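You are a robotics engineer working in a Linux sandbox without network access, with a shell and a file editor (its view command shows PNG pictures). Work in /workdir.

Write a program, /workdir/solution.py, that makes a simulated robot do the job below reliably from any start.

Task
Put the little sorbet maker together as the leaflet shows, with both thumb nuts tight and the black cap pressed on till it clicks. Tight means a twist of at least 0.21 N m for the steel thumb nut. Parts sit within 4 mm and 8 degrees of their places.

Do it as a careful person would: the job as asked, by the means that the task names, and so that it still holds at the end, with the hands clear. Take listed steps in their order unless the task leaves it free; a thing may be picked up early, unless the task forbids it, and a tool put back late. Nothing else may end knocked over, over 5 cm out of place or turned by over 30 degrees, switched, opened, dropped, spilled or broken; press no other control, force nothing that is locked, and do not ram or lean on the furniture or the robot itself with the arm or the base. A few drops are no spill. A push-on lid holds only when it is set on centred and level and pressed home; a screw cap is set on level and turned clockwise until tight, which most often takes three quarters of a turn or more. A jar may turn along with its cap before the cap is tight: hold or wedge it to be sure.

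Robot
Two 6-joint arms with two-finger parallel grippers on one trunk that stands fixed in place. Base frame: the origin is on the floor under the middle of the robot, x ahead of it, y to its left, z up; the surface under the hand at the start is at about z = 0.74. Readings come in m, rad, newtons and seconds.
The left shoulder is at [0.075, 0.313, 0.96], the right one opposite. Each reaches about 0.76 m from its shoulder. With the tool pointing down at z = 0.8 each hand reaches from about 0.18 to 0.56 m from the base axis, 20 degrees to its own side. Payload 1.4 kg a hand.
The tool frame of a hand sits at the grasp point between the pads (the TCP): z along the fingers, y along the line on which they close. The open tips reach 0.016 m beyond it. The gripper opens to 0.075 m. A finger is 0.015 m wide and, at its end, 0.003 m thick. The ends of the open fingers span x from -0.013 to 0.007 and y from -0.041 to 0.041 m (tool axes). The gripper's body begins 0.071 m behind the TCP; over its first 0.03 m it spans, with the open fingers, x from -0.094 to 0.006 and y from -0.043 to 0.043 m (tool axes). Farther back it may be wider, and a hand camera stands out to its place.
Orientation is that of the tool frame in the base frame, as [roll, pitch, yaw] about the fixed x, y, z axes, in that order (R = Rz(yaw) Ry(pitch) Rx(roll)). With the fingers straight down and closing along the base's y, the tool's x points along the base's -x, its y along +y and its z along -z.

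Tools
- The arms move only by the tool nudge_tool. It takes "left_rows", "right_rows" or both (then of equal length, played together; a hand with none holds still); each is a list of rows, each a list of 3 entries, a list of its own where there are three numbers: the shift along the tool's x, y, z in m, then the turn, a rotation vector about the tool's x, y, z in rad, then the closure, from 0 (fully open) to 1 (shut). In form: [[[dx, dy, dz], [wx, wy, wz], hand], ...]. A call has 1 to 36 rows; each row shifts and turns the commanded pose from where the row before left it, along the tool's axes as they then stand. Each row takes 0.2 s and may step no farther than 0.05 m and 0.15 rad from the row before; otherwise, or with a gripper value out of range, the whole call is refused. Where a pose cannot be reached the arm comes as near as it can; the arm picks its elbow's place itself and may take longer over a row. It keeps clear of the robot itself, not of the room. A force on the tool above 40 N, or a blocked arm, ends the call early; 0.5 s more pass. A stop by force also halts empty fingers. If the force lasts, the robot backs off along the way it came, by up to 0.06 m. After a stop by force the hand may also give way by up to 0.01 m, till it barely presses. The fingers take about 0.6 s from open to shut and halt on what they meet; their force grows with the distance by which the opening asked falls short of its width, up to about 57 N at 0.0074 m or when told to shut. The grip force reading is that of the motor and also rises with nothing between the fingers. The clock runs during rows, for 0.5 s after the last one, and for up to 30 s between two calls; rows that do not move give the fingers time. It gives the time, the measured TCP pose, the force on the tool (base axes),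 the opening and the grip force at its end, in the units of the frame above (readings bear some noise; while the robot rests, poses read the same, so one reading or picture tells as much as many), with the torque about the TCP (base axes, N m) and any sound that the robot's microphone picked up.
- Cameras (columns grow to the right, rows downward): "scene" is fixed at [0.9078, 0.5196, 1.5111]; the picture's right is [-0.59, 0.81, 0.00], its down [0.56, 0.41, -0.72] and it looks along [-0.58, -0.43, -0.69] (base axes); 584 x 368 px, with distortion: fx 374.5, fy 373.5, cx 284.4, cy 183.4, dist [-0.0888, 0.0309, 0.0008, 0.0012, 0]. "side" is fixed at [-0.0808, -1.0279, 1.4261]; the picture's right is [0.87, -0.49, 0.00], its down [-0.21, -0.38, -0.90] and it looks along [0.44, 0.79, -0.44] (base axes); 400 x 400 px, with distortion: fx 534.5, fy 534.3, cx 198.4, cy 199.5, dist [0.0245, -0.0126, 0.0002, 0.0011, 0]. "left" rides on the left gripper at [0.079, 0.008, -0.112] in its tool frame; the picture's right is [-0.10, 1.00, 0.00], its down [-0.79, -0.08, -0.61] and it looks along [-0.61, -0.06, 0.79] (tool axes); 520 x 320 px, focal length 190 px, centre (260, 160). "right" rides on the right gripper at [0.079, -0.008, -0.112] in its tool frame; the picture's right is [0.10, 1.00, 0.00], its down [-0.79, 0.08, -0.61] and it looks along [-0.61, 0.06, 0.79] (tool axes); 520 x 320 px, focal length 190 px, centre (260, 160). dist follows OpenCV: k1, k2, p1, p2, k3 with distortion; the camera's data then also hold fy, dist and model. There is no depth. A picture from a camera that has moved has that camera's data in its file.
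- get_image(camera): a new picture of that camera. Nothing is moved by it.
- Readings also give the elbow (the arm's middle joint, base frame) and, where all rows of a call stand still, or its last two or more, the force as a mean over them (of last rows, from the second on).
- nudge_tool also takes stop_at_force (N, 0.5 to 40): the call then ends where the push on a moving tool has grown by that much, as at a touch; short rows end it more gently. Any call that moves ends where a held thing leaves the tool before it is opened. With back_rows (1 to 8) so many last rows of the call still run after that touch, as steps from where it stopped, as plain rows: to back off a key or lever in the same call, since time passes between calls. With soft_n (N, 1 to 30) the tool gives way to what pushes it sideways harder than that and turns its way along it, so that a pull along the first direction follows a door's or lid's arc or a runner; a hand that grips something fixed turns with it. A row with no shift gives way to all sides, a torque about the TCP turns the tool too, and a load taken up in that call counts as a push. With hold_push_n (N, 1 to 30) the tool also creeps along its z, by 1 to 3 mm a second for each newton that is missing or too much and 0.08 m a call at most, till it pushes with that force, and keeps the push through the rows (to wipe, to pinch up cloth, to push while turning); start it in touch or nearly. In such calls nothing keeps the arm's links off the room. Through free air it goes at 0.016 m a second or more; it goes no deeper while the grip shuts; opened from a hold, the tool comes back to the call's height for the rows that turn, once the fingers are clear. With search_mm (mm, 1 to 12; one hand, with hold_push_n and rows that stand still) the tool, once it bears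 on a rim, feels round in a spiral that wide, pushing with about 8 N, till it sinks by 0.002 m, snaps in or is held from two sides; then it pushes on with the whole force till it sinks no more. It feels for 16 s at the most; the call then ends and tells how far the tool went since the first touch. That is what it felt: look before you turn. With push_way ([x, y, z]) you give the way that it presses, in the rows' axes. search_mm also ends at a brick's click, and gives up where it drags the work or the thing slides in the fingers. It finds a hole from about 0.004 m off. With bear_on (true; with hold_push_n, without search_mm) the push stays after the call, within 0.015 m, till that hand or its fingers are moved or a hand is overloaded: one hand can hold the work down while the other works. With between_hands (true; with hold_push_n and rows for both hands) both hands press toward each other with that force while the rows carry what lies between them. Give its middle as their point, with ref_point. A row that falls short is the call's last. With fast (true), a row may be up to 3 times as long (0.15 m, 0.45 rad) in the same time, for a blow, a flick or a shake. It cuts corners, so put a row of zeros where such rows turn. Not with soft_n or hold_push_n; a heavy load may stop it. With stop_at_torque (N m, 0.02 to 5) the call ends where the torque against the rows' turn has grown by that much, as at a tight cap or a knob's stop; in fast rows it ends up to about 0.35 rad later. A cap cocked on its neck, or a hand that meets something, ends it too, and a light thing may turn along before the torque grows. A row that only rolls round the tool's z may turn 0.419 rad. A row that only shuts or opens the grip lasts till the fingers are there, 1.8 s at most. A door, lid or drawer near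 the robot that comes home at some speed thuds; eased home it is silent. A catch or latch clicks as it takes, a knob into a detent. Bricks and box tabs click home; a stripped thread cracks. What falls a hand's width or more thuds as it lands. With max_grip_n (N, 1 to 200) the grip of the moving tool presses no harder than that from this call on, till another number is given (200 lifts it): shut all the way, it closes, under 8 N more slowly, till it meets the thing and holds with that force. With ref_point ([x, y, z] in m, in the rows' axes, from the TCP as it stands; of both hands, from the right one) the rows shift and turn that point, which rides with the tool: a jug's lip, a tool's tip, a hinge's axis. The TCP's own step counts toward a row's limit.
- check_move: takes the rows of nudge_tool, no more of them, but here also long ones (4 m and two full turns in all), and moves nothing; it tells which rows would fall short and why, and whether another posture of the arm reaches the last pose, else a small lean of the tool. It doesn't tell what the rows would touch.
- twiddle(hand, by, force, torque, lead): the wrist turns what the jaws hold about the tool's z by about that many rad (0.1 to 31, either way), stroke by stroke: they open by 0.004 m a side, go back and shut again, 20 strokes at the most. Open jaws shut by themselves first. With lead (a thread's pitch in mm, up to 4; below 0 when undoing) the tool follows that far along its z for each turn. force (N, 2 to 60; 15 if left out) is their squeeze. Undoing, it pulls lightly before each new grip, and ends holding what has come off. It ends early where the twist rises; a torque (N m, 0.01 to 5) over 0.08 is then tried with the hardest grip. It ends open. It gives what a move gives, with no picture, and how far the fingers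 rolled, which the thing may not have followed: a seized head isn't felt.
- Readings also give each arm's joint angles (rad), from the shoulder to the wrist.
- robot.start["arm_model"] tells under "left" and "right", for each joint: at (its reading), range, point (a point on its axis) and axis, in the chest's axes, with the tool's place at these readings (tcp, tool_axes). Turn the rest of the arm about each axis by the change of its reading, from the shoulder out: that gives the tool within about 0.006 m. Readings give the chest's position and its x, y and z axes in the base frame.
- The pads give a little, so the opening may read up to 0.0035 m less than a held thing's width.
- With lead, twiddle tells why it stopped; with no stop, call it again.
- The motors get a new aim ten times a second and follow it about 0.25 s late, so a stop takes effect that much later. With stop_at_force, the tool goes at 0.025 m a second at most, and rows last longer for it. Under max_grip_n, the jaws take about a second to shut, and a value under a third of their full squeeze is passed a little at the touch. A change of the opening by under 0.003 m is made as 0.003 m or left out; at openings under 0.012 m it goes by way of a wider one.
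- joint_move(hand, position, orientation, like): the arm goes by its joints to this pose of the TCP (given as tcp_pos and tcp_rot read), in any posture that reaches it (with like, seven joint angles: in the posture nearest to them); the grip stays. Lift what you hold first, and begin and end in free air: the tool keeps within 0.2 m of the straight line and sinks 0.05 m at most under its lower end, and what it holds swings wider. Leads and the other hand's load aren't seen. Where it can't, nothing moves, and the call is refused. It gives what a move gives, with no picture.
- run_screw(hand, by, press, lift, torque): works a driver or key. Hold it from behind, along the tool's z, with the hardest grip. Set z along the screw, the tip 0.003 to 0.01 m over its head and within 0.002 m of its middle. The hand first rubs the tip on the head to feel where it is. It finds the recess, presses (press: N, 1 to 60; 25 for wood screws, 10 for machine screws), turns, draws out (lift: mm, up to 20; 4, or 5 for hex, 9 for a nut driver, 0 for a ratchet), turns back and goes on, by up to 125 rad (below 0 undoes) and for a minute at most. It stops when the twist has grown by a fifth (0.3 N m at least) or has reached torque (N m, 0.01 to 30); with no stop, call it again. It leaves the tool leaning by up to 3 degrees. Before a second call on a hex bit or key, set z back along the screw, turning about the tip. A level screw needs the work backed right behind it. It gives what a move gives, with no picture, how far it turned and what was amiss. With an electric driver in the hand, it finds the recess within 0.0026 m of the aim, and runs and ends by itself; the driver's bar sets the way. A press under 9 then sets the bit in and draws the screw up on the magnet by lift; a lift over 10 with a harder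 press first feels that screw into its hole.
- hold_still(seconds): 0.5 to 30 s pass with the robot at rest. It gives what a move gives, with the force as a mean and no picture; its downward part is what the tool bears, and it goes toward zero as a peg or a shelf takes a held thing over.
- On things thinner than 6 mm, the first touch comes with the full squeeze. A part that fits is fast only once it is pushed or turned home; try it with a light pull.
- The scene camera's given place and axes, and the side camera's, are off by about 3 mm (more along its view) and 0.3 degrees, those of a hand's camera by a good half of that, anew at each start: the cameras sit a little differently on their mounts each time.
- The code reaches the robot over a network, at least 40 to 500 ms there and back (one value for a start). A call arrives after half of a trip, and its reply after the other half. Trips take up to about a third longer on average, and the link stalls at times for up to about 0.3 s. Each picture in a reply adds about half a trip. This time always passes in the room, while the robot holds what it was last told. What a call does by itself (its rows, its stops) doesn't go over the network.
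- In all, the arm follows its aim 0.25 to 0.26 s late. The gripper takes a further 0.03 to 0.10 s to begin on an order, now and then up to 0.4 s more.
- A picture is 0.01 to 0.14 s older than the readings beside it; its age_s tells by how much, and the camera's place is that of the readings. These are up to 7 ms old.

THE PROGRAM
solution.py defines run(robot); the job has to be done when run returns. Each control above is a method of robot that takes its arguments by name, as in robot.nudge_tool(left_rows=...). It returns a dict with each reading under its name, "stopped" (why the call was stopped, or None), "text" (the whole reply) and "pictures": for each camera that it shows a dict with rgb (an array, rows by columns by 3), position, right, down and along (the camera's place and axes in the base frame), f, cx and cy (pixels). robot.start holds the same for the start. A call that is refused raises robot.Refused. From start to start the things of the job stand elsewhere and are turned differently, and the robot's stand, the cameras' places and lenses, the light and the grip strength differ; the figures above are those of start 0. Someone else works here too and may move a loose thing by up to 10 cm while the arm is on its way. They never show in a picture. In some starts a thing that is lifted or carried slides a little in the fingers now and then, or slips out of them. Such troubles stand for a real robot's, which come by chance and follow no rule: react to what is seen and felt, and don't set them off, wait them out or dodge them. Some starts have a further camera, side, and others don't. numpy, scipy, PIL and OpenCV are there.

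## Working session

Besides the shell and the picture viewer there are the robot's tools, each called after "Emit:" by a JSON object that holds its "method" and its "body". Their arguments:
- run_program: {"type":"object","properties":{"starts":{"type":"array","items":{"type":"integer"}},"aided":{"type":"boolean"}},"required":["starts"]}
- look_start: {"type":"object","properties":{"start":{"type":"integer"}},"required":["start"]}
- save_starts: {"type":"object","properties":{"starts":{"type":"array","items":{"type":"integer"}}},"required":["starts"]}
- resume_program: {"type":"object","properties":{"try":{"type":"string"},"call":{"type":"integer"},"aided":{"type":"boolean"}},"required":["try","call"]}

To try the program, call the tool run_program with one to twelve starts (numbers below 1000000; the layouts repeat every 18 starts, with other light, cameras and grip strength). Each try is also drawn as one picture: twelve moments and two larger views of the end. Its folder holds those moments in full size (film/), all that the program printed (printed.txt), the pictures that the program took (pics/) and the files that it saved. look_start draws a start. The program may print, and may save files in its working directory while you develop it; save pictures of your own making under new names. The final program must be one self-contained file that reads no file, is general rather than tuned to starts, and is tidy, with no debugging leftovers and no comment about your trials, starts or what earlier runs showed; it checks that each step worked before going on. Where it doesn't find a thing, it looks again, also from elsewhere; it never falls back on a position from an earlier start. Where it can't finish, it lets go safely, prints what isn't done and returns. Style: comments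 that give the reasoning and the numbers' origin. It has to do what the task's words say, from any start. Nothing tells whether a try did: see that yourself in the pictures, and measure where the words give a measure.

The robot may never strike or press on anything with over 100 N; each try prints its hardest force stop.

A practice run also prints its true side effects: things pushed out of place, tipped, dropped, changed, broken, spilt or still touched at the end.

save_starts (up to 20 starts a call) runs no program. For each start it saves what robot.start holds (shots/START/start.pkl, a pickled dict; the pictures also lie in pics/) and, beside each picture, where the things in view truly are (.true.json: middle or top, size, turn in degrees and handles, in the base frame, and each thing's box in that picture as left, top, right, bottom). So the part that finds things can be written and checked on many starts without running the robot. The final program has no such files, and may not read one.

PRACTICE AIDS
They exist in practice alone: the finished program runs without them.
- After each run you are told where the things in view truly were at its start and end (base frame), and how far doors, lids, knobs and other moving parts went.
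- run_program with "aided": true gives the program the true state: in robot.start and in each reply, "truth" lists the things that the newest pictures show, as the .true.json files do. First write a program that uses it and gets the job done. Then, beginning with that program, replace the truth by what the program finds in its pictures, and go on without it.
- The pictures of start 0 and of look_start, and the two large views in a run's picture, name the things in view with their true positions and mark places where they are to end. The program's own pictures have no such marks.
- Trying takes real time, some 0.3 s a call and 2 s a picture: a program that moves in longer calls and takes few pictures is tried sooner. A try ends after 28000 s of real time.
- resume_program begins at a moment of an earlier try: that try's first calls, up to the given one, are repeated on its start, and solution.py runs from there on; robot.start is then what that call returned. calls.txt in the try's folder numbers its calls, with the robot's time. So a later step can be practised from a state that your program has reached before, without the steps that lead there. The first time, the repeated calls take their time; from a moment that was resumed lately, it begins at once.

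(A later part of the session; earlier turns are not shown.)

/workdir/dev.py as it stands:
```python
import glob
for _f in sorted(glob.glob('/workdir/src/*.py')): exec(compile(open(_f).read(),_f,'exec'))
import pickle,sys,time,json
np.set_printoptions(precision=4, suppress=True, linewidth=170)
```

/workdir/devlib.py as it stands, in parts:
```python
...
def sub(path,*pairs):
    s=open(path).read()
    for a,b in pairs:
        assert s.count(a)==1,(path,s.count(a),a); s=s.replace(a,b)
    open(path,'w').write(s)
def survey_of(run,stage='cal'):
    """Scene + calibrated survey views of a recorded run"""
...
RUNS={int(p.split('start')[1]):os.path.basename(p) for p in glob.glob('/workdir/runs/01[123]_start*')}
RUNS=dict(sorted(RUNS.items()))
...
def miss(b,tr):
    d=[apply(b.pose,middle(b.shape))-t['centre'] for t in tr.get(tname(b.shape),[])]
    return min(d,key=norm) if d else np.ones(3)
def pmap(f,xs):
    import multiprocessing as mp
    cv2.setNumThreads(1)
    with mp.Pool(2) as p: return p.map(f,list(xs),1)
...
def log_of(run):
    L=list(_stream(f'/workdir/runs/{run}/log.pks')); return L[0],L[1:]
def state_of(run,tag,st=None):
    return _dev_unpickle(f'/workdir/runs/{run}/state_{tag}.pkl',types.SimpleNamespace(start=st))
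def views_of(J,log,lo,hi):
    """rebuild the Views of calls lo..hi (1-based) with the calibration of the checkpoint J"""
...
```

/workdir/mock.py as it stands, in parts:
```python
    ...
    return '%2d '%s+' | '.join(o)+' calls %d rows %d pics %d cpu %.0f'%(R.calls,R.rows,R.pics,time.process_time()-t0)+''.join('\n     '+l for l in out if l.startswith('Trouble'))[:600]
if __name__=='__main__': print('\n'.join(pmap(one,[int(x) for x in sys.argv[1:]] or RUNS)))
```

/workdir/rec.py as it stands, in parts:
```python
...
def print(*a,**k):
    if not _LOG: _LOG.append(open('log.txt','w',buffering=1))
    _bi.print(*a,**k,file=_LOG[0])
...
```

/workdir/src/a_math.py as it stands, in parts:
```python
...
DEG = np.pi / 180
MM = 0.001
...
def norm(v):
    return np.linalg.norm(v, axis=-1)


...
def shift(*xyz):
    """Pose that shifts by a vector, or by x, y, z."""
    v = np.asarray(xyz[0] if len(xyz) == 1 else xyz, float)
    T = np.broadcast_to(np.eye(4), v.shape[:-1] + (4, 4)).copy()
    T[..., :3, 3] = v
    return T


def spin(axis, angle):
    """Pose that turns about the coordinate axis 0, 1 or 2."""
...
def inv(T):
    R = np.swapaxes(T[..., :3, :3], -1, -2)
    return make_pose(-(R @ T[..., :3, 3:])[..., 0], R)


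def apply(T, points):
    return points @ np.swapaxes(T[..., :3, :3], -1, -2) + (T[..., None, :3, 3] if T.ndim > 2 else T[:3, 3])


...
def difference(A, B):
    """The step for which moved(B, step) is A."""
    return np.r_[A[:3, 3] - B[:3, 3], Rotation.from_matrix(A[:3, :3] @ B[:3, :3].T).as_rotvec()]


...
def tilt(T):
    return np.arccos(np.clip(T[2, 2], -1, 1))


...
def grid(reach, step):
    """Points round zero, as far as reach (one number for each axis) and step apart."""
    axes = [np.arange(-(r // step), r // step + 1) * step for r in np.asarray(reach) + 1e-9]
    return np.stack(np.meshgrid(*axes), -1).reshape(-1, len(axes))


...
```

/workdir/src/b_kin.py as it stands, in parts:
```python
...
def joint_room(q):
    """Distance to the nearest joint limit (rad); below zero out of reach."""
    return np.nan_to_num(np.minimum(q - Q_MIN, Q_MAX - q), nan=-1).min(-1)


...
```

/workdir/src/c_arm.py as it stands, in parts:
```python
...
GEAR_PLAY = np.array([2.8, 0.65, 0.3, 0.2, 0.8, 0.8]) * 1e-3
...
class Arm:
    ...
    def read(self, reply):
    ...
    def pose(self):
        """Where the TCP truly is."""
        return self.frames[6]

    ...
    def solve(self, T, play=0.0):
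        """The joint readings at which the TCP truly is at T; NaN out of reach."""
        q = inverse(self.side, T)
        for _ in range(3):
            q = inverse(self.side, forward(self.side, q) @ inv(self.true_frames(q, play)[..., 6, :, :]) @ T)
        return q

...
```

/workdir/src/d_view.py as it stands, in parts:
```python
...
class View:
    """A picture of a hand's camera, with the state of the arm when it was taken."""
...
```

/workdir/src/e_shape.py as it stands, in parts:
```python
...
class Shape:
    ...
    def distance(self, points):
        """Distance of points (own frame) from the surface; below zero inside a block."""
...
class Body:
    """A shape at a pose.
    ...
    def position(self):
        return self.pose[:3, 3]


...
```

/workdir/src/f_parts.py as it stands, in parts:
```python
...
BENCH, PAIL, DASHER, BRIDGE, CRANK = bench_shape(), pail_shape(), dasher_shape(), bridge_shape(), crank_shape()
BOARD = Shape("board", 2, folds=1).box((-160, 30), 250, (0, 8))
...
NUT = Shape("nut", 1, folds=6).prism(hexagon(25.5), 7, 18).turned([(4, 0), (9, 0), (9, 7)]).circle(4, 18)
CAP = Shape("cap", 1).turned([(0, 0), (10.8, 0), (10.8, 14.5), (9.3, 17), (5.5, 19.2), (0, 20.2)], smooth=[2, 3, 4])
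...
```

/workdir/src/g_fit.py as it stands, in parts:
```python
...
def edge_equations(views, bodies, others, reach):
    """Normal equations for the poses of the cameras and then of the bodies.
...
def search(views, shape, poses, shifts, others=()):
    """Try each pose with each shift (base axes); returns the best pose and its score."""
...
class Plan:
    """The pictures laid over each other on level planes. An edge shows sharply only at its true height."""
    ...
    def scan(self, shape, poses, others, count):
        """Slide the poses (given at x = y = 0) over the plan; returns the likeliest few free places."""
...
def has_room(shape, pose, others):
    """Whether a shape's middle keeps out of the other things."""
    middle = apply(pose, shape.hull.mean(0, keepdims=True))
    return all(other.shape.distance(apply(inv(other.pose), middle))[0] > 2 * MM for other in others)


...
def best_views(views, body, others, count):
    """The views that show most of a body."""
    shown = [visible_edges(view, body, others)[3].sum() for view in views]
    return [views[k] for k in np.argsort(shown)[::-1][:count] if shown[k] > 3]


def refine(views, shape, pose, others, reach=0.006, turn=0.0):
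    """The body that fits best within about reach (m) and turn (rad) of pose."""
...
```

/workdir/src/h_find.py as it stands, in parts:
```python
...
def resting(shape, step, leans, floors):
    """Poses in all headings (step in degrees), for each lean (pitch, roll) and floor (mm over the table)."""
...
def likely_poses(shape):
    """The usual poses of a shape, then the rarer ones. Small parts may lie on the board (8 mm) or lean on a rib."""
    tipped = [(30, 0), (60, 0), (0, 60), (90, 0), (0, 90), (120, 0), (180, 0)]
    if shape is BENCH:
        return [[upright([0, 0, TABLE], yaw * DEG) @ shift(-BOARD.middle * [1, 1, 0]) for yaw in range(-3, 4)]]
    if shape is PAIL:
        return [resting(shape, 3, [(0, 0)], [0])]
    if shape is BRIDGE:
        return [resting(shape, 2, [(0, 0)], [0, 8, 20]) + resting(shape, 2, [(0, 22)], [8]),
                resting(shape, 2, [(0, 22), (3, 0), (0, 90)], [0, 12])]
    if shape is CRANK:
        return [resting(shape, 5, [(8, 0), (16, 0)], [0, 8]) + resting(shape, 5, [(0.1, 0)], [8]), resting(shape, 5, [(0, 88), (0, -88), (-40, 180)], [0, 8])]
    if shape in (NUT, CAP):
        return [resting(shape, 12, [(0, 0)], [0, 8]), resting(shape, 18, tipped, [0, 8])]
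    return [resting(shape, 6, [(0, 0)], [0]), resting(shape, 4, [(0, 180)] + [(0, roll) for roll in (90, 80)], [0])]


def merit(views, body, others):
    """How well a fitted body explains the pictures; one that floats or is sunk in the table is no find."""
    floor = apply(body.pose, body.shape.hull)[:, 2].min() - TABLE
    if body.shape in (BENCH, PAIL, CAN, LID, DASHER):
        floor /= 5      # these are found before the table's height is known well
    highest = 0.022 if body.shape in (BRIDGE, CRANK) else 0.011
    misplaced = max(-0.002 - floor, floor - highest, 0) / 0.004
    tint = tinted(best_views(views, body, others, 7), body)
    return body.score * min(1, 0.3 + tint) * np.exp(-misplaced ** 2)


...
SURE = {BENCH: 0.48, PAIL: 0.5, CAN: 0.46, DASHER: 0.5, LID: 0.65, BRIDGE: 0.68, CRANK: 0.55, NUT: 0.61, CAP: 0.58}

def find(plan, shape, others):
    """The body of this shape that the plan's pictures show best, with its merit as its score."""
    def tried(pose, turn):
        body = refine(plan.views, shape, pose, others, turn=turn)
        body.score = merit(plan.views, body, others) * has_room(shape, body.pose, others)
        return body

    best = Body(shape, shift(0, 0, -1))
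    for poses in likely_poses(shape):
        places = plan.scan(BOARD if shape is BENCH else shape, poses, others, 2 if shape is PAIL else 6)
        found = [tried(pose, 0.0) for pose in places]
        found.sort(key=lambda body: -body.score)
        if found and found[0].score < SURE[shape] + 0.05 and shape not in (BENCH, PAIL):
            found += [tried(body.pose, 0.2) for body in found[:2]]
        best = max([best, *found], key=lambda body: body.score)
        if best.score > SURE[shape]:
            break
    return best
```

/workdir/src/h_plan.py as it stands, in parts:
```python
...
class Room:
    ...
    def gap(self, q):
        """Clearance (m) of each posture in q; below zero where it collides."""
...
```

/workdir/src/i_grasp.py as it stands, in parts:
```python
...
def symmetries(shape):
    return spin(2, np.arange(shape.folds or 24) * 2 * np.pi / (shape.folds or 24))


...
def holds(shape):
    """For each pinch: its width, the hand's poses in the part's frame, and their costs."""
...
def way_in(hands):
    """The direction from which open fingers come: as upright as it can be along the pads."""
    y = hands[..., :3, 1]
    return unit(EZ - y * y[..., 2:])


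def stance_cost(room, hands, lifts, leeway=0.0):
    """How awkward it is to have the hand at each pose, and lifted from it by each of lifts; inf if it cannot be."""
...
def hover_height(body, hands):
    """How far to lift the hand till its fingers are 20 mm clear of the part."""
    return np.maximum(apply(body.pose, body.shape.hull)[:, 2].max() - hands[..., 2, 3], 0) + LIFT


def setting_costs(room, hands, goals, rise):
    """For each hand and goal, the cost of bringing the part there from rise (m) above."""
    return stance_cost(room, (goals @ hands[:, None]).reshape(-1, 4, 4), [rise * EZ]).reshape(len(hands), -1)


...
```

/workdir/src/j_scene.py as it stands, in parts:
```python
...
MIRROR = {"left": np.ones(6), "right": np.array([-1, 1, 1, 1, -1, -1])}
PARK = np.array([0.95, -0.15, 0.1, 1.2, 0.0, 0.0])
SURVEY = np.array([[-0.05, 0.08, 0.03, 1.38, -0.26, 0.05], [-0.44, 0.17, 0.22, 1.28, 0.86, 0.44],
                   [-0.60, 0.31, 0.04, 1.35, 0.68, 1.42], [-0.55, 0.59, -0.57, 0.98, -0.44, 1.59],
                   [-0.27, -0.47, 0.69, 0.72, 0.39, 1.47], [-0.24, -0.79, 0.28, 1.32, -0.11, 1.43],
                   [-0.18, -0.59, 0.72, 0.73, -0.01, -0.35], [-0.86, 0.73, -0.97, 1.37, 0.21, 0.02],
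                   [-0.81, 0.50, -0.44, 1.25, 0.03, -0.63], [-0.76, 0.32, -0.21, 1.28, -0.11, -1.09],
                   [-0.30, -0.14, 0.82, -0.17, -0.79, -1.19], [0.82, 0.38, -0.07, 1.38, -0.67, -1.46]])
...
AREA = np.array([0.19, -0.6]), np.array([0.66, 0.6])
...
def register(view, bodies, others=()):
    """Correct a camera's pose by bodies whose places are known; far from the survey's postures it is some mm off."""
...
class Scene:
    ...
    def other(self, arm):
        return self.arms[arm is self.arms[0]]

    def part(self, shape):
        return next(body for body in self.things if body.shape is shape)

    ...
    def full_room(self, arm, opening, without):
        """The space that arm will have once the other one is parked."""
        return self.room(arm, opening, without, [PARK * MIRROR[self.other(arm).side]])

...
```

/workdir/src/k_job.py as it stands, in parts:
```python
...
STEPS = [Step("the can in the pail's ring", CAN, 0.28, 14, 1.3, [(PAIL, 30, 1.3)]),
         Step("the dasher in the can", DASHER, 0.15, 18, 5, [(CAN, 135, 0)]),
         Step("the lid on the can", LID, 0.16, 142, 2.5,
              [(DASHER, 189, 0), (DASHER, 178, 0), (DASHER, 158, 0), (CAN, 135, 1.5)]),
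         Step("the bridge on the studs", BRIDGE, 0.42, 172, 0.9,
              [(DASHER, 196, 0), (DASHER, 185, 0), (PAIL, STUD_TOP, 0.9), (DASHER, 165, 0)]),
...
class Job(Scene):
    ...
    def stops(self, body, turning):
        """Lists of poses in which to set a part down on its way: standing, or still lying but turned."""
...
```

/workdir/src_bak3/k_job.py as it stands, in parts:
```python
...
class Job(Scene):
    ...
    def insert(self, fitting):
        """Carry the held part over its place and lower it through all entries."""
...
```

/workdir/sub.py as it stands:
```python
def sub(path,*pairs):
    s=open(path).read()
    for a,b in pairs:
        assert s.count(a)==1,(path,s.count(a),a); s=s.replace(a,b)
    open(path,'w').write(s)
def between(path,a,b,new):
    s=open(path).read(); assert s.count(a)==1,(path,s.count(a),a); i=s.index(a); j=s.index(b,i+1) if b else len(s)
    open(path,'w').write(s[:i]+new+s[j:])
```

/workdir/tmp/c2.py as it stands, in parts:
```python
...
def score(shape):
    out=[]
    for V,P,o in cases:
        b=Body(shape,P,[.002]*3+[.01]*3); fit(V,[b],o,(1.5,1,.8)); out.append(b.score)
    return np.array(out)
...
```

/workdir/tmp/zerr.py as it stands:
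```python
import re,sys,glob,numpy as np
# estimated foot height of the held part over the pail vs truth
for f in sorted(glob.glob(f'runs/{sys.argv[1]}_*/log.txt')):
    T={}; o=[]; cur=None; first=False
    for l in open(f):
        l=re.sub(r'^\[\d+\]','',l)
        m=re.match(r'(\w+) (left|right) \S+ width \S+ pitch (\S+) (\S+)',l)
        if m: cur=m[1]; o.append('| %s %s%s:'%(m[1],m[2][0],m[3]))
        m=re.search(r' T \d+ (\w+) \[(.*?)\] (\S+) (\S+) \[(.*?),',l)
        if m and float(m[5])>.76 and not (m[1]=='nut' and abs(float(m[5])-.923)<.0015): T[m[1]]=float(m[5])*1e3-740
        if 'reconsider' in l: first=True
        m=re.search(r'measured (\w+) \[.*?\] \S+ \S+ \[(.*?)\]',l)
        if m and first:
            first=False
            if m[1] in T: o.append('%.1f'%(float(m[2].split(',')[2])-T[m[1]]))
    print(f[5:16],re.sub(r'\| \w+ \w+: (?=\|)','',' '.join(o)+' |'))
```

View /workdir/tmp/a.png

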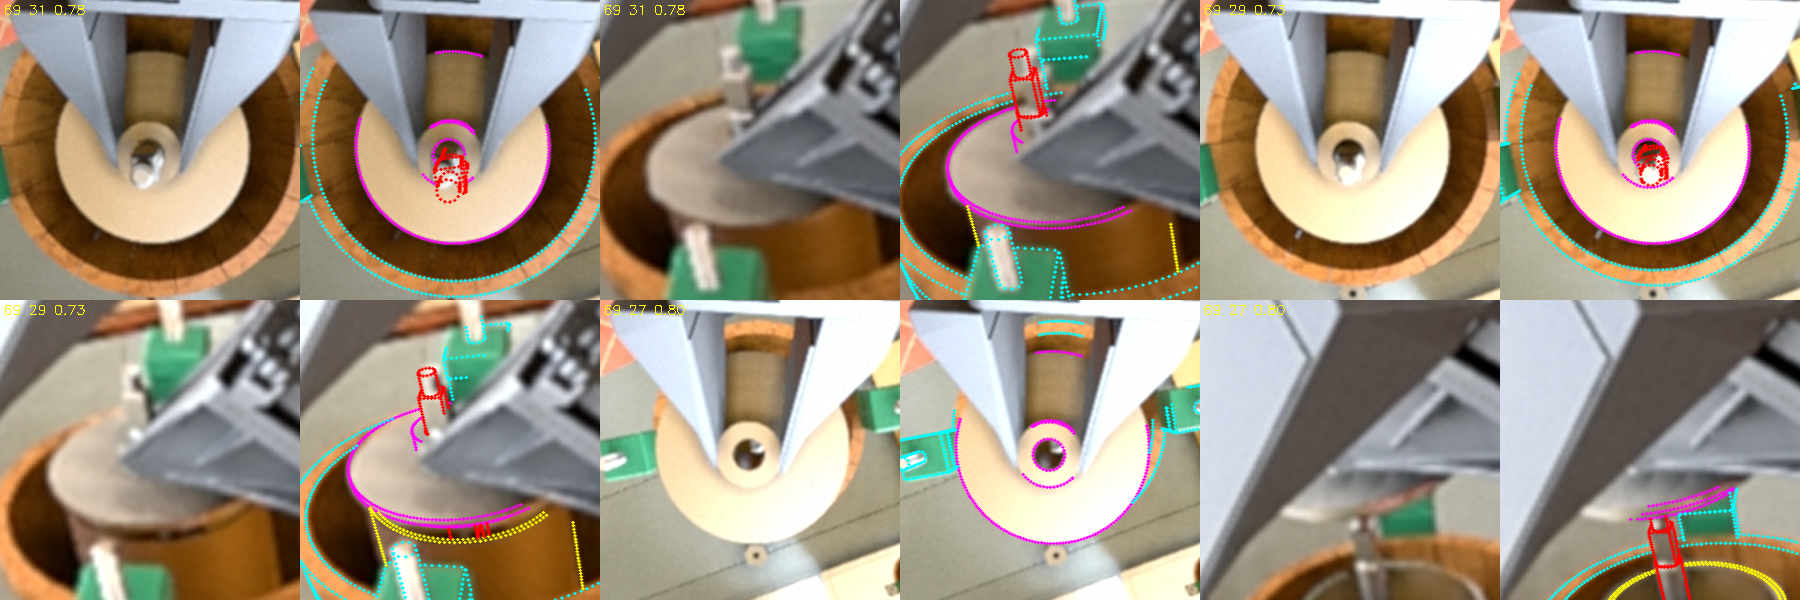

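```bash
cd /workdir && python3 tmp/zerr.py 023; python3 tmp/zerr.py 022; grep -h "adopt?" runs/02[23]_*/log.txt | wc -l; for r in runs/02[23]_*; do echo $r $(grep -e "^  seat" -e "^== checkpoint" $r/log.txt | sed -e 's/^  seat \[[^,]*, [^,]*, \([^,]*\),.*/\1/' -e 's/== checkpoint .\([a-z]*\).*/\1|/' | tr '\n' ' ' | cut -c1-200); done
```

```text
023_start54 | can r30: 4.8 2.0 -18.7 | dasher r42: 0.9 -149.6 | lid r42: 2.4 2.0 1.7 | bridge l36: 2.1 0.9 0.7 | nut l0: 1.1 1.1 1.2 |
023_start56 | can l30: 8.4 1.3 -16.8 | dasher r54: 1.0 -150.2 | lid l36: 2.6 1.9 1.6 | bridge l24: 1.8 1.4 0.4 | nut l12: 0.0 0.8 1.6 | nut l42: 2.0 2.6 1.8 | crank l35: 2.6 1.3 5.7 | cap l30: 1.9 0.7 0.5 |
023_start57 | can r24: 3.0 3.3 -20.0 | dasher r48: 1.3 -149.5 | lid r42: 2.9 2.7 2.2 | bridge l42: 0.9 1.7 0.8 | nut l36: 1.2 1.3 1.6 | nut l42: 0.8 1.6 1.4 | crank l33: 0.6 1.1 6.4 | cap r18: 1.4 2.0 0.7 |
023_start58 | can r30: 2.2 0.9 -22.3 | dasher r54: 1.2 -153.5 | lid r42: 2.0 3.2 3.0 | bridge l36: 1.7 1.7 1.0 | nut l42: 0.9 0.7 1.2 | nut r48: 0.8 1.4 1.6 | crank l3: 2.7 2.5 6.6 | cap l36: 1.2 1.2 0.6 |
023_start62 | can r30: 3.5 2.6 -17.1 | dasher r42: 0.7 -148.6 | lid l30: 1.5 2.0 1.5 | bridge l17: 2.6 1.6 0.8 | nut l0: 2.0 1.3 1.4 | nut l18: 1.1 0.2 1.0 | crank l4: 5.5 0.6 7.2 | cap l6: 2.5 3.3 0.2 |
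023_start65 | can r30: 5.2 1.1 -20.7 | dasher r54: 0.3 -150.5 | lid r36: 2.4 2.2 1.9 | bridge l24: 1.0 1.4 0.6 | nut l0: 1.4 0.5 1.3 | nut l48: 1.4 1.9 1.5 | crank l32: 1.4 1.7 6.5 | cap l36: 2.3 1.8 0.3 |
023_start67 | can r36: 4.6 2.2 -17.9 | dasher r54: 0.9 -149.6 | lid r42: 2.1 1.7 1.7 | bridge l42: 0.0 0.4 0.8 | nut l30: 2.1 1.2 1.6 |
023_start69 | can r30: 1.6 2.1 -22.4 | dasher r60: 1.0 -149.3 | lid r42: 2.1 4.8 3.6 3.5 | lid r42: 2.5 1.6 3.8 7.4 | lid r42: 2.6 3.4 3.7 6.0 | lid r42: 2.3 4.0 3.9 0.3 3.1 1.8 |
022_start37 | can r30: 5.9 0.9 -19.8 | dasher r48: 1.1 -147.6 | lid r42: 1.4 1.8 1.7 | bridge l36: 0.9 1.9 0.6 | nut l36: 2.0 3.0 3.1 | nut l48: 1.6 1.5 1.8 | crank l39: 3.0 1.6 | crank l40: 0.7 1.1 9.1 | cap l30: 1.4 1.2 1.0 0.9 1.1 1.5 1.0 |
022_start41 | can r30: 3.5 1.0 -16.8 | dasher r42: 3.2 -148.4 | lid r42: 2.6 2.5 2.0 | bridge l42: 2.3 1.5 0.9 | nut l36: 2.2 1.9 1.8 | nut r30: 0.9 0.9 1.4 | crank l52: 1.3 2.4 | crank l27: 3.1 2.6 6.5 | cap l36: 1.8 1.6 0.2 |
022_start42 | can r30: 2.3 0.7 -19.8 | dasher r48: 1.5 -148.1 | lid r0: 2.1 1.6 1.3 | bridge l42: 1.6 1.2 0.6 | nut r18: 3.8 3.3 1.6 | nut r48: 2.2 1.7 1.6 | crank r21: 1.4 1.8 6.9 | cap r12: 1.5 1.8 0.4 |
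022_start43 | can r36: 5.0 1.8 -21.6 | dasher r48: 1.0 -147.8 | lid l30: 2.0 3.2 2.3 | bridge l30: 1.3 1.2 1.4 0.9 | nut l12: 1.2 0.9 1.4 | nut l36: 5.6 5.7 5.8 5.7 5.7 4.8 | nut l36: 5.1 6.1 4.6 5.3 4.1 4.4 | nut l36: 5.6 5.2 1.2 5.3 4.9 1.5 | nut l36: 4.7 5.0 3.8 5.0 4.3 4.1 | nut l36: 4.8 5.5 4.1 4.9 4.8 3.9 | nut l36: 5.3 4.8 4.6 4.8 4.2 1.2 |
022_start45 | can r30: 3.3 1.1 -17.9 | dasher r36: 0.9 -149.5 | lid r0: 2.1 2.3 1.6 | bridge l18: 2.5 2.4 0.4 | nut l0: 1.4 1.0 1.7 |
022_start46 | can r24: 3.2 1.7 -18.5 | dasher r42: 2.2 -150.3 | lid r0: 2.5 2.6 1.4 | bridge r36: 1.4 1.3 1.1 | nut r18: 1.0 0.7 1.1 | nut l48: 1.5 1.0 1.4 | crank r47: 1.7 1.5 6.4 | cap r30: 1.7 0.8 0.4 |
022_start48 | can r30: 4.0 2.0 -19.2 | dasher r54: 1.2 -151.2 | lid r36: 2.6 2.5 2.5 | bridge l30: 2.0 0.9 0.5 | nut l12: 1.5 1.9 2.1 | nut l48: 0.5 0.8 1.3 | crank l48: 1.4 1.6 6.7 | cap l24: 1.8 1.9 1.7 1.3 |
022_start50 | can r30: 3.3 1.4 -21.8 | dasher r48: 0.9 -149.3 | lid l12: 2.1 2.7 1.7 | bridge l32: 2.1 0.7 1.1 | nut l36: 5.5 4.2 4.2 4.8 4.4 4.7 | nut l36: 4.2 2.8 2.2 | nut r12: 1.2 1.4 1.1 1.6 | crank l33: 1.9 1.4 7.5 | cap l12: 1.9 0.9 1.5 1.5 2.3 1.0 |
114
runs/022_start37 urvey| 1.3 can| 1.3 dasher| 1.8 lid| -0.1 bridge| 1.4 nut| -0.3 nut| 0.6 crank| -0.4 cap|
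runs/022_start41 urvey| 0.3 can| 1.2 dasher| 1.4 lid| 0.5 bridge| 0.4 nut| 0.1 nut| -0.3 crank| -0.3 cap|
runs/022_start42 urvey| 0.4 can| 1.0 dasher| 2.2 lid| -0.5 bridge| 2.3 nut| 0.1 nut| -0.2 crank| 0.2 cap|
runs/022_start43 urvey| 1.4 can| 1.0 dasher| 2.7 lid| 2.7 -0.2 bridge| -0.5 nut| 2.2
runs/022_start45 urvey| 1.0 can| 0.8 dasher| 1.8 lid| -0.3 bridge| -0.7 nut|
runs/022_start46 urvey| 0.9 can| 1.6 dasher| 2.0 lid| 0.2 bridge| -0.4 nut| -0.0 nut| 0.7 crank| -0.3 cap|
runs/022_start48 urvey| 0.9 can| 0.8 dasher| 2.6 lid| -0.0 bridge| 0.9 nut| -0.3 nut| -0.3 crank| 0.5 cap|
runs/022_start50 urvey| 1.2 can| 1.3 dasher| 1.9 lid| -0.2 bridge| 1.2 nut| 0.2 nut| -0.4 crank| 9.6 -0.0 cap|
runs/023_start54 urvey| 0.7 can| 0.9 dasher| 2.3 lid| -0.3 bridge| -0.5 0.4 nut|
runs/023_start56 urvey| 0.4 can| 0.9 dasher| 2.0 lid| -0.1 bridge| -0.7 -0.3 nut| -0.3 -0.4 nut| -1.4 crank| 0.2 0.3 cap|
runs/023_start57 urvey| 0.4 can| 1.2 dasher| 2.1 lid| -0.2 bridge| -0.4 -0.1 nut| -0.2 -0.2 nut| -0.1 crank| -0.5 -0.0 cap|
runs/023_start58 urvey| 0.8 can| 0.8 dasher| 2.9 lid| -0.1 bridge| -0.2 -0.2 nut| -0.0 -0.0 nut| 0.2 crank| 0.0 0.0 cap|
runs/023_start62 urvey| 1.4 can| 0.8 dasher| 1.4 lid| -0.2 bridge| -0.4 0.0 nut| -1.0 -0.9 nut| -0.3 crank| 0.4 0.2 cap|
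runs/023_start65 urvey| 1.1 can| 0.8 dasher| 1.9 lid| -0.7 bridge| -0.3 -1.0 nut| 0.5 0.0 nut| -0.4 crank| -0.0 -0.2 cap|
runs/023_start67 urvey| 1.8 can| 0.9 dasher| 2.1 lid| -0.5 bridge| 0.4 0.5
runs/023_start69 urvey| 1.3 can| 1.9 dasher| 3.2 4.4 3.2 4.0 3.4 3.7 2.4 lid|
```

```bash
cd /workdir && cp -r src src_bak5 && cat > tmp/s2.py <<'E'
import sys; sys.path.insert(0,'/workdir')
from devlib import *
def case(run,tag,lo,hi=None):
    st,log=log_of(run); J=state_of(run,tag); V=views_of(J,log,lo,hi or len(log))
    return J,V
if __name__=='__main__':
  for run,tag,lo,c in (('023_start54','4nut',279,[0.288-.008,0.424+.002,0.753]),('023_start67','3bridge',246,[0.381-.004,0.193+.002,0.753])):
    J,V=case(run,tag,lo); others=[b for b in J.things if b.shape is not NUT]
    for v in V: register(v,others)
    c=np.array(c); t=time.time()
    poses=[shift(c)@spin(2,y*DEG)@spin(1,90*DEG)@spin(2,r*DEG)@shift(-NUT.middle) for y in range(0,360,15) for r in (0,30)]
    W=best_views(V,Body(NUT,poses[0]),others,7)
    P,s=search(W,NUT,poses,grid([.005]*3,MM),others); print('search',s,time.time()-t)
    b=refine(V,NUT,P,others); print(b.score,merit(V,b,others),apply(b.pose,NUT.middle),tilt(b.pose)/DEG,b.pose[2,:3],apply(b.pose,NUT.hull)[:,2].min())
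    for v in W: 
        bb=Body(NUT,b.pose); edge_equations([v],[bb],others,1); print('   ',v.call,round(bb.score,2),round(bb.seen),v.rest[:3]*1e3)
    plan=Plan(V,*AREA)
    for poses in likely_poses(NUT):
        t=time.time(); pl=plan.scan(NUT,poses,others,40); d=[norm(apply(p,NUT.middle)-c) for p in pl]; k=np.argmin(d); print('rank',k,d[k],difference(pl[k],b.pose),time.time()-t)
E
python3 tmp/s2.py
```

```text
search 0.21652745914308946 0.614717960357666
0.7106453994166934 0.6817279797112351 [0.278  0.4245 0.752 ] 90.6014853421486 [-0.9999  0.0048 -0.0105] 0.737184717483613
    300 0.69 78 [-0.7467 -2.6559  0.33  ]
    297 0.58 62 [ 0.353  -1.7014  0.756 ]
    302 0.51 70 [ 0.237   1.1647 -0.0944]
    286 0.64 57 [-0.9153  0.5731  1.3484]
    317 0.44 73 [-0.2321  1.6587 -0.4037]
    314 0.51 47 [0.8551 0.2085 0.7028]
    322 0.52 30 [ 1.5674 -1.141   1.2836]
rank 2 0.009797958971132652 [-0.0048 -0.0114 -0.0121 -0.5606 -1.8041  1.6941] 1.5722193717956543
rank 3 0.009797958971132652 [-0.0048 -0.0114  0.0139  1.0993  1.2652  1.117 ] 2.760401964187622
search 0.2961084744706683 0.6267120838165283
0.7430710857231373 0.6924443825986748 [0.3773 0.1951 0.7517] 90.41576324836565 [-1.     -0.005  -0.0073] 0.7369374461469621
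    273 0.65 77 [ 0.9404 -0.6496 -0.779 ]
    294 0.44 67 [-0.7028 -1.6935  0.7858]
    296 0.49 60 [0.2832 0.2463 0.2504]
    328 0.72 59 [ 0.9589 -1.1424 -1.1651]
    332 0.78 46 [ 0.5146  0.0635 -0.2931]
    281 0.64 51 [ 0.4698  0.0953 -0.0082]
    336 0.35 42 [-0.3881 -1.571   0.6978]
rank 0 0.005099019513592778 [-0.0121 -0.0031 -0.0118 -2.1737 -0.4807  2.2101] 1.5088353157043457
rank 9 0.002228625479365663 [-0.0015 -0.0003  0.0029 -0.0067  0.0057  0.0932] 2.784102201461792
```

```bash
cd /workdir && python3 - <<'E'
from sub import *
sub('src/h_find.py',
("""    tipped = [(30, 0), (60, 0), (0, 60), (90, 0), (0, 90), (120, 0), (180, 0)]
""",""),
("""        return [resting(shape, 12, [(0, 0)], [0, 8]), resting(shape, 18, tipped, [0, 8])]
""","""        return [resting(shape, 12, [(0, 0)], [0, 8]), resting(shape, 18, [(60, 0), (90, 0), (180, 0)], [-1, 7])]
"""),
("""    misplaced = max(-0.002 - floor, floor - highest, 0) / 0.004
""","""    misplaced = max(-0.003 - floor, floor - highest, 0) / 0.004
"""))
between('src/h_find.py','def find(plan, shape, others):',None,'') if 0 else 0
s=open('src/h_find.py').read(); s=s[:s.index('def find(plan, shape, others):')]
s+='''def turned_over(views, shape, place, others):
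    """The likeliest few poses of a small part near a place, of all the ways in which it can lie or lean there."""
    leans = [(tip, 0) for tip in range(0, 181, 30)] + [(0, tip) for tip in (30, 60, 90, 120)] * (shape is NUT)
    poses = shift(*apply(place, shape.middle)[:2], 0) @ resting(shape, 20, leans, [4])
    views, shifts = best_views(views, Body(shape, place), others, 6), grid([0.012, 0.012, 0.007], MM)
    found = sorted((search(views, shape, [pose], shifts, others) for pose in poses), key=lambda each: -each[1])
    return [pose for pose, _ in found[:4]]


def find(plan, shape, others):
    """The body of this shape that the plan's pictures show best, with its merit as its score."""
    def tried(pose, turn=0.0):
        body = refine(plan.views, shape, pose, others, turn=turn)
        body.score = merit(plan.views, body, others) * has_room(shape, body.pose, others)
        return body

    def candidates():
        """Batches of bodies, from the usual and cheap to try to the rare and costly."""
        places = []
        for poses in likely_poses(shape):
            places.append(plan.scan(BOARD if shape is BENCH else shape, poses, others, 2 if shape is PAIL else 6))
            found = sorted(map(tried, places[-1]), key=lambda body: -body.score)
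            yield found
            if shape not in (BENCH, PAIL):
                yield [tried(body.pose, 0.2) for body in found[:2]]
        # The plan shows well where a small part lies, but not how.
        middles = []
        for place in itertools.chain(*zip(*places)) if shape in (NUT, CAP) else ():
            if all(norm(apply(place, shape.middle) - old) > 0.008 for old in middles):
                middles.append(apply(place, shape.middle))
                yield map(tried, turned_over(plan.views, shape, place, others))

    best = Body(shape, shift(0, 0, -1))
    for found in candidates():
        best = max([best, *found], key=lambda body: body.score)
        if best.score > SURE[shape] + 0.04:
            break
    return best
'''
open('src/h_find.py','w').write(s)
E
cat > tmp/s3.py <<'E'
import sys; sys.path.insert(0,'/workdir')
from devlib import *
def survey2(run):
    st,log=log_of(run); J=state_of(run,'survey',st)
    A={a.side:a for a in J.arms}; V=[]; before=None; tr={}
    for i,(n,k,r) in enumerate(log[:60],1):
        if n!='get_image': before=r if isinstance(r,dict) else before; continue
        if len(V)==24: break
        a=A[k['camera']]; a.read({**before,'text':'','stopped':None})
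        prev=V[-1].q if V and V[-1].arm is a else PARK*MIRROR[a.side]
        a.play=np.clip((SURVEY[len(V)%12]*MIRROR[a.side]-prev)/GEAR_PLAY,-1,1); V.append(View(a,r['pictures'][a.side]))
        for t in r.get('truth',[]):
            l=tr.setdefault(t['name'],[])
            if not any(np.allclose(t['centre'],u['centre'],atol=.003) for u in l): l.append(t)
    return J,V,tr
def one(name):
    S,V,tr=survey_of(name,'lev') if name<'015' else survey2(name); W=V[:24]
    if name>'015':
        for v in W: register(v,S.things[:7])
    S.things=S.things[:7]; plan=Plan(W,*AREA); off=miss(S.things[1],tr)*[1,1,0]; out=''
    for shape in (CAP,NUT,NUT,NUT,CAP):
        t=time.time(); b=find(plan,shape,S.things); e=norm(miss(b,tr)-off)*1e3
        out+=' | %s %.2f %s t%d %ds'%(shape.name,b.score,'ok' if e<6 else 'XX'+str(b.position[:2].round(2)),tilt(b.pose)/DEG,time.time()-t)
        if e<6: S.things.append(b)
    print(name,out,flush=True)
if __name__=='__main__':
    names=sys.argv[1:] or list(RUNS.values())+[os.path.basename(p) for p in sorted(glob.glob('runs/02[23]_*'))]
    pmap(one,names)
E
timeout 570 python3 tmp/s3.py 023_start67 023_start69 023_start54 022_start45
```

```text
023_start67  | cap 0.89 ok t0 2s | nut 0.76 ok t0 1s | nut 0.71 ok t90 16s | nut 0.47 XX[ 0.35 -0.11] t172 40s | cap 0.88 ok t0 0s
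023_start69  | cap 0.66 ok t2 2s | nut 0.69 ok t1 1s | nut 0.60 ok t6 36s | nut 0.54 XX[ 0.45 -0.22] t168 35s | cap 0.68 ok t1 1s
023_start54  | cap 0.87 ok t1 2s | nut 0.72 ok t0 1s | nut 0.68 ok t63 4s | nut 0.60 XX[0.51 0.37] t44 36s | cap 0.84 ok t0 0s
022_start45  | cap 0.76 ok t4 2s | nut 0.75 ok t0 1s | nut 0.70 ok t1 1s | nut 0.60 XX[ 0.31 -0.21] t9 45s | cap 0.75 ok t4 1s
```

```bash
cd /workdir && python3 - <<'E'
from sub import *
sub('src/g_fit.py',
("""    middle = apply(pose, shape.hull.mean(0, keepdims=True))
    return all(other.shape.distance(apply(inv(other.pose), middle))[0] > 2 * MM for other in others)
""","""    core = apply(pose, shape.hull.mean(0)) + grid([4 * MM, 4 * MM, 0], 4 * MM)
    return all(other.shape.distance(apply(inv(other.pose), core)).min() > 1.5 * MM for other in others)
"""))
E
(timeout 3000 python3 tmp/s3.py > tmp/s3.out 2>&1 &) ; sleep 5; cat mock.py; cat tmp/q4.py
```

```text
"""Kinematic stand-in for the robot, to run the job's logic offline: python3 mock.py layout..."""
import os; os.environ['OMP_NUM_THREADS']=os.environ['OPENBLAS_NUM_THREADS']='1'
import sys; sys.path.insert(0,'/workdir')
import devlib, dev, traceback
from devlib import *
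G=dev.__dict__
class Fake:
    Refused=ValueError
    def __init__(s,J):
        s.J=J; s.cmd={a.side:forward(a.side,a.q) for a in J.arms}; s.open={h:.075 for h in s.cmd}; s.t=0; s.calls=s.rows=s.pics=0; s.turn=0; s.start=None; s.width=.02; s.pushes=0; s.stack=[]; s.hold=None
    def reply(s,stopped=None,heard=None):
        r=dict(stopped=stopped,text='',t=round(s.t,1),heard=heard)
        for a in s.J.arms:
            h=a.side; q=inverse(h,s.cmd[h]); assert joint_room(q)>-0.02,('out of reach',h,q,s.stack)
            fr=a.true_frames(q,0.); q=q-a.bias-FRICTION_LAG*a.way+(a.load[3]*GRAVITY)@jacobian(fr,apply(fr[6],a.load[:3]))[:3]/STIFFNESS
            q=a.goal
            if a.held and ('lower' in s.stack and 'on_pin' not in s.stack or 'set_down' in s.stack and 'travel' not in s.stack): q=a.solve(shift(0,0,.003)@a.target,a.play)
            if 'on_pin' in s.stack and a.held: q=a.q+.3*(a.goal-a.q)
            T=forward(h,q)
            r.update({h+'_tcp_pos':T[:3,3],h+'_tcp_rot':Rotation.from_matrix(T[:3,:3]).as_euler('xyz'),h+'_opening':s.open[h],h+'_ft_force':[0,0,0],h+'_ft_torque':[0,0,.1+max(0,s.turn-6.1*2*np.pi)/DEG*.033],h+'_grasp_force':0,h+'_joint angles':[0]*7})
        return r
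    def nudge_tool(s,left_rows=None,right_rows=None,stop_at_torque=None,**kw):
        h='left' if left_rows else 'right'; rows=left_rows or right_rows; assert 1<=len(rows)<=36; s.calls+=1; s.t+=.6
        s.stack=[f.name for f in traceback.extract_stack()]; s.pushes=s.pushes+1 if s.stack[-5:-3].count('press') or (s.stack[-5]=='press') else 0
        for d,w,c in rows:
            assert norm(np.array(d))<=.05 and norm(np.array(w))<=.15 and 0<=c<=1; s.rows+=1; s.t+=.2
            old=s.cmd[h]; s.cmd[h]=old@moved(np.eye(4),np.r_[d,w]); s.open[h]=max(.075*(1-c),s.width)
            if 'turn' in s.stack:
                s.turn-=difference(s.cmd[h],old)[5]
                if stop_at_torque and s.turn>6.1*2*np.pi: return s.reply('stopped: torque')
        return s.reply(heard='snap' if s.pushes==6 else None)
    def joint_move(s,hand,position,orientation,like):
        s.calls+=1; s.t+=.9; s.stack=[]; s.pushes=0; s.cmd[hand]=make_pose(position,Rotation.from_euler('xyz',orientation).as_matrix()); return s.reply()
def make(s):
    S,V,tr=survey_of(RUNS[s],'lev'); J=Job.__new__(Job); J.__dict__.update(S.__dict__); R=J.robot=Fake(J); J.assembled=[J.part(PAIL)]; J.seated={}; J.begun=set(); out=[]
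    for b in J.things: set_upright(b)
    for a in J.arms: a.robot=R; a.skew=np.zeros(6); J.last_view[a]=[v for v in V if v.arm is a][0]; a.read(R.reply())
    def look(arm):
        R.pics+=1; J.last_view[arm].play=arm.play.copy(); v=J.imagine(arm,arm.q); v.opening=arm.opening; v.clear=np.pad(v.free_mask(3)[2:-2,2:-2],2); v.blockers=[arm_as_body(J.other(arm))]; J.last_view[arm]=v; return v
    J.look=look; G['search']=lambda views,shape,poses,shifts,others=():(poses[len(poses)//2],.5); G['reconsider']=lambda *a:None
    G['print']=(lambda *a:out.append(' '.join(map(str,a))))
    g=J.reach_for
    def reach_for(move): R.width=(.025 if move.body.shape is NUT else max(move.width-.001,.004)) if move.width else 0; R.turn=0; g(move)
    J.reach_for=reach_for
    su=J.square_up; done=[]
    def square_up():
        if done: return True
        done.append(1); return su()
    J.square_up=square_up
    bo=J.back_off; n=[0]
    def back_off():
        n[0]+=1; bo()
        if n[0]>3: raise RuntimeError('too many')
    J.back_off=back_off
    return J,R,out
def one(s):
    J,R,out=make(s); t0=time.process_time(); o=[]
    for step in STEPS:
        if step.shape is CAP and J.part(CRANK).base:
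            c=J.part(CRANK); c.expected=c.expected@spin(2,(-1)**s*6*DEG); c.pose=c.base.pose@c.expected
        try: J.do(step); o.append(step.shape.name+' %.0f'%R.t)
        except DeadEnd as e:
            o.append('FAILED %s'%e)
            if step not in J.seated:
                b=[b for b in J.things if b.shape is step.shape and b not in J.assembled][0]; b.base=J.part(PAIL); b.expected=step.seats[0]; b.spread=[1e-3]*6; b.pose=b.base.pose@b.expected; J.assembled.append(b)
        except Exception: o.append(traceback.format_exc()[-700:]); break
    else: J.finish()
    open(f'tmp/mock{s}.txt','w').write('\n'.join(out))
    return '%2d '%s+' | '.join(o)+' calls %d rows %d pics %d cpu %.0f'%(R.calls,R.rows,R.pics,time.process_time()-t0)+''.join('\n     '+l for l in out if l.startswith('Trouble'))[:600]
if __name__=='__main__': print('\n'.join(pmap(one,[int(x) for x in sys.argv[1:]] or RUNS)))
import sys; sys.path.insert(0,'/workdir'); sys.path.insert(0,'/workdir/tmp')
from q2 import *
def f(a):
    s,k=map(int,a.split(':')); J=prep(s,k); step=STEPS[k]; o=[]
    body=[b for b in J.things if b.shape is step.shape and b not in J.assembled][0]
    for _ in range(4):
        t=time.time()
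        for leeway,detours in itertools.product((0,.003),range(3)):
            m=J.first_move(body,step,detours,leeway)
            if m.arm: break
        else: o.append('  none %.0fs'%(time.time()-t)); break
        o.append('  %s leeway %g detours %d cost %.1f width %.0f centre %s pitch %.0f/%.0f goal %s %.0f %.0f  %.0fs'%(m.arm.side,leeway,detours,m.cost,m.width*1e3,m.hand[:3,3].round(3),np.arccos(-(body.pose@m.hand)[2,2])/DEG,np.arccos(-(m.goal@m.hand)[2,2])/DEG,m.goal[:3,3].round(3),heading(m.goal)/DEG,tilt(m.goal)/DEG,time.time()-t))
        if not detours: break
        body.pose=m.goal
    return a+'\n'+'\n'.join(o)
print('\n'.join(pmap(f,sys.argv[1:])))
```

```bash
cd /workdir && cat > tmp/s4.py <<'E'
import os; os.environ['OMP_NUM_THREADS']=os.environ['OPENBLAS_NUM_THREADS']='1'
import sys; sys.path.insert(0,'/workdir')
from devlib import *
J=state_of('023_start69','2lid'); b=J.part(BRIDGE); bench=J.part(BENCH)
print(b.pose, inv(bench.pose)@b.pose)
for x in J.things: print(x.shape.name,x.position.round(3),x.lost)
for arm in J.arms: arm.q=arm.goal=PARK*MIRROR[arm.side]
arm=J.arms[0]
for (w,hands,costs),p in zip(holds(BRIDGE),BRIDGE.pinches):
  for slack in (.016,.009):
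    room=J.full_room(arm,w+slack,[b]); T=(b.pose@symmetries(BRIDGE)@hands[:,None]).reshape(-1,4,4)
    q=arm.solve(T); ok=(joint_room(q)>.05)&(T[:,2,2]<-.1)&(np.abs(T[:,2,1])<.6)
    up=way_in(T)*hover_height(b,T)[:,None]; q2=arm.solve(shift(up)@T); ok&=joint_room(q2)>.05
    if not ok.any(): print(p,'none'); continue
    g=room.gap(q[ok]); g2=room.gap(q2[ok]); k=np.argsort(-np.minimum(g,g2))[:4]
    print(p,slack,ok.sum(),[(round(g[i]*1e3,1),round(g2[i]*1e3,1),round(np.arccos(-T[ok][i][2,2])/DEG)) for i in k])
    for lee in (0,.003):
        c=stance_cost(room,T,[up],lee).reshape(len(hands),-1).min(1); f=np.isfinite(c)
        s=setting_costs(room,hands[f],J.part(PAIL).pose@STEPS[3].seats,STEPS[3].top-STEPS[3].height).min(1) if f.any() else c[f]
        print('    leeway',lee,'take',f.sum(),'seat',np.isfinite(s).sum())
E
python3 tmp/s4.py; sed -n 325,420p runs/023_start69/log.txt | sed -e 's/\.0\([],]\)/\1/g' -e 's/, / /g' | cut -c1-150 | tail -12; grep -h "bridge \[" runs/023_start69/log.txt | grep -v measured | head
```

```text
[[-0.1373 -0.9905  0.0025  0.5706]
 [ 0.9877 -0.1368  0.0752  0.2727]
 [-0.0741  0.0128  0.9972  0.7551]
 [ 0.      0.      0.      1.    ]] [[-0.1379 -0.9904  0.0053 -0.0538]
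 [ 0.9877 -0.1371  0.0756 -0.0043]
 [-0.0741  0.0157  0.9971  0.0149]
 [ 0.      0.      0.      1.    ]]
bench [0.624 0.277 0.74 ] False
pail [0.487 0.011 0.739] False
can [0.487 0.01  0.752] False
lid [0.487 0.01  0.881] False
dasher [0.492 0.013 0.757] False
bridge [0.571 0.273 0.755] False
crank [0.396 0.289 0.742] False
cap [0.444 0.248 0.741] False
nut [0.393 0.172 0.741] False
nut [ 0.443 -0.216  0.748] True
(array([0.   , 0.   , 0.007]), array([0., 1., 0.]), 0.03, 0.0) 0.016 170 [(np.float64(10.3), np.float64(35.8), 2), (np.float64(10.3), np.float64(35.8), 2), (np.float64(10.2), np.float64(35.7), 4), (np.float64(10.2), np.float64(35.7), 4)]
    leeway 0 take 76 seat 0
    leeway 0.003 take 100 seat 0
(array([0.   , 0.   , 0.007]), array([0., 1., 0.]), 0.03, 0.0) 0.009 170 [(np.float64(10.4), np.float64(35.9), 2), (np.float64(10.4), np.float64(35.9), 2), (np.float64(10.3), np.float64(35.7), 4), (np.float64(10.3), np.float64(35.7), 4)]
    leeway 0 take 76 seat 0
    leeway 0.003 take 100 seat 0
(array([0.   , 0.   , 0.006]), array([0., 0., 1.]), 0.012, 3) none
(array([0.   , 0.   , 0.006]), array([0., 0., 1.]), 0.012, 3) none
(array([0.  , 0.  , 0.01]), array([0., 1., 0.]), 0.03, 2) 0.016 188 [(np.float64(13.3), np.float64(38.3), 2), (np.float64(13.3), np.float64(38.3), 2), (np.float64(13.2), np.float64(38.2), 4), (np.float64(13.2), np.float64(38.2), 4)]
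    leeway 0 take 108 seat 0
    leeway 0.003 take 132 seat 0
(array([0.  , 0.  , 0.01]), array([0., 1., 0.]), 0.03, 2) 0.009 188 [(np.float64(13.4), np.float64(38.4), 2), (np.float64(13.4), np.float64(38.4), 2), (np.float64(13.3), np.float64(38.3), 4), (np.float64(13.3), np.float64(38.3), 4)]
    leeway 0 take 108 seat 0
    leeway 0.003 take 132 seat 0
(array([0.012, 0.   , 0.009]), array([0., 1., 0.]), 0.03, 8) 0.016 189 [(np.float64(11.5), np.float64(37.1), 2), (np.float64(11.4), np.float64(37.2), 2), (np.float64(11.3), np.float64(35.1), 4), (np.float64(11.2), np.float64(37.5), 4)]
    leeway 0 take 96 seat 0
    leeway 0.003 take 124 seat 0
(array([0.012, 0.   , 0.009]), array([0., 1., 0.]), 0.03, 8) 0.009 189 [(np.float64(11.6), np.float64(37.2), 2), (np.float64(11.5), np.float64(37.1), 2), (np.float64(11.4), np.float64(35.1), 4), (np.float64(11.2), np.float64(37.6), 4)]
    leeway 0 take 96 seat 0
    leeway 0.003 take 124 seat 0
    trim [[0.6 -0.7]] [6.5]
    trim [[1 -0.7]] [7]
    trim [[0.7 -0.1]] [6.1]
  dip can 135.0 [[1.8 -0.5 1.7]] [-3.6 -5.1 0.5]
  rubbed [-1.8 1.1 -3.1 -1.3 11.6 8.7]
  sink can 135.0 -4.6
  seat [-0 -0.3 2.4 1.6 -8 3.4] [0.5 1.5 2]
      T 421 dasher [0.477 0.013 0.856] -111.0 0 [0.758 0.954]
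      T 421 lid [0.478 0.012 0.895] -94.0 0 [0.882 0.909]
  sighted pail [1.3 -0.5 -1 1.6 -3.1 -4.4] 0.66 383
[79]  reconsider [0.4 -0.4 0.2 -10.7 6.4 -0.1] 0.75 [0.7 -0.8 -0.9 -12.5 6 -7.8] 0.72 236
  measured lid [0.8 -0.8 -1.3 -13.1 -0.9 -0.1] 0.68 234 [-0.5 -0.1 143.8 -13.2 -17 -3133.6] 
      T 6 bridge [0.561, 0.273, 0.762] -82.0 4 [0.748, 0.776]
bridge [0.5706 0.2727 0.7551] 98 4 0.81
```

```bash
cd /workdir && cat > tmp/s4.py <<'E'
import os; os.environ['OMP_NUM_THREADS']=os.environ['OPENBLAS_NUM_THREADS']='1'
import sys; sys.path.insert(0,'/workdir')
from devlib import *
J=state_of('023_start69','2lid'); b=J.part(BRIDGE); bench=J.part(BENCH); step=STEPS[3]
for arm in J.arms: arm.q=arm.goal=PARK*MIRROR[arm.side]
for arm in J.arms:
  for (w,hands,costs),p in zip(holds(BRIDGE),BRIDGE.pinches):
    room=J.full_room(arm,w+.009,[b])
    goals=J.part(PAIL).pose@step.seats
    s=setting_costs(room,hands,goals,step.top-step.height).min(1)
    T=(goals@hands[:,None]).reshape(-1,4,4); q=arm.solve(T); q2=arm.solve(shift(0,0,step.top-step.height)@T); jr=np.minimum(joint_room(q),joint_room(q2)); ok=(jr>.05)&(T[:,2,2]<-.1)
    print(arm.side,p,np.isfinite(s).sum(),ok.sum(),jr.max().round(3),sorted(set(np.round(np.arctan2(hands[np.isfinite(s),0,2],-hands[np.isfinite(s),2,2])/DEG).tolist())))
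    if ok.any():
        g=room.gap(q[ok]); g2=room.gap(q2[ok]); k=np.argsort(-np.minimum(g,g2))[:4]; print('      ',[(float(round(g[i]*1e3,1)),float(round(g2[i]*1e3,1)),round(np.arccos(-T[ok][i][2,2])/DEG)) for i in k])
print([ (p[0,:2,3].round(2),len(p)) for p in J.stops(b,False)])
E
python3 tmp/s4.py; cat tmp/s3.out
```

```text
left (array([0.   , 0.   , 0.007]), array([0., 1., 0.]), 0.03, 0.0) 4 4 0.13 [-54.0, 54.0]
       [(6.4, 23.6, 54), (6.4, 23.6, 54), (5.6, 22.4, 54), (5.6, 22.4, 54)]
left (array([0.   , 0.   , 0.006]), array([0., 0., 1.]), 0.012, 3) 0 0 0.35 []
left (array([0.  , 0.  , 0.01]), array([0., 1., 0.]), 0.03, 2) 10 12 0.201 [-60.0, -54.0, 54.0, 60.0]
       [(8.4, 26.2, 54), (8.4, 26.2, 54), (8.3, 26.2, 60), (8.3, 26.2, 60)]
left (array([0.012, 0.   , 0.009]), array([0., 1., 0.]), 0.03, 8) 6 9 0.238 [-60.0, -54.0, 54.0, 60.0]
       [(10.1, 26.7, 60), (10.1, 27.0, 54), (9.1, 24.8, 54), (7.5, 22.8, 54)]
right (array([0.   , 0.   , 0.007]), array([0., 1., 0.]), 0.03, 0.0) 38 38 0.815 [-54.0, -48.0, -42.0, -36.0, -30.0, 30.0, 36.0, 42.0, 48.0, 54.0]
       [(7.2, 25.1, 30), (7.2, 25.1, 30), (6.9, 24.7, 36), (6.9, 24.7, 36)]
right (array([0.   , 0.   , 0.006]), array([0., 0., 1.]), 0.012, 3) 0 0 0.381 []
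right (array([0.  , 0.  , 0.01]), array([0., 1., 0.]), 0.03, 2) 44 44 0.817 [-60.0, -54.0, -48.0, -42.0, -36.0, -30.0, 30.0, 36.0, 42.0, 48.0, 54.0, 60.0]
       [(9.0, 27.3, 36), (9.0, 27.3, 36), (8.7, 26.9, 42), (8.7, 26.9, 42)]
right (array([0.012, 0.   , 0.009]), array([0., 1., 0.]), 0.03, 8) 37 39 0.831 [-60.0, -54.0, -48.0, -42.0, -36.0, -30.0, 36.0, 42.0, 48.0, 54.0, 60.0]
       [(10.8, 29.5, 48), (10.6, 29.1, 54), (10.4, 30.0, 42), (10.4, 30.6, 36)]
[(array([ 0.5 , -0.14]), 8), (array([ 0.5 , -0.22]), 4), (array([ 0.5 , -0.28]), 8), (array([ 0.56, -0.16]), 4), (array([ 0.56, -0.24]), 14), (array([ 0.58, -0.1 ]), 4), (array([ 0.6 , -0.04]), 6)]
```

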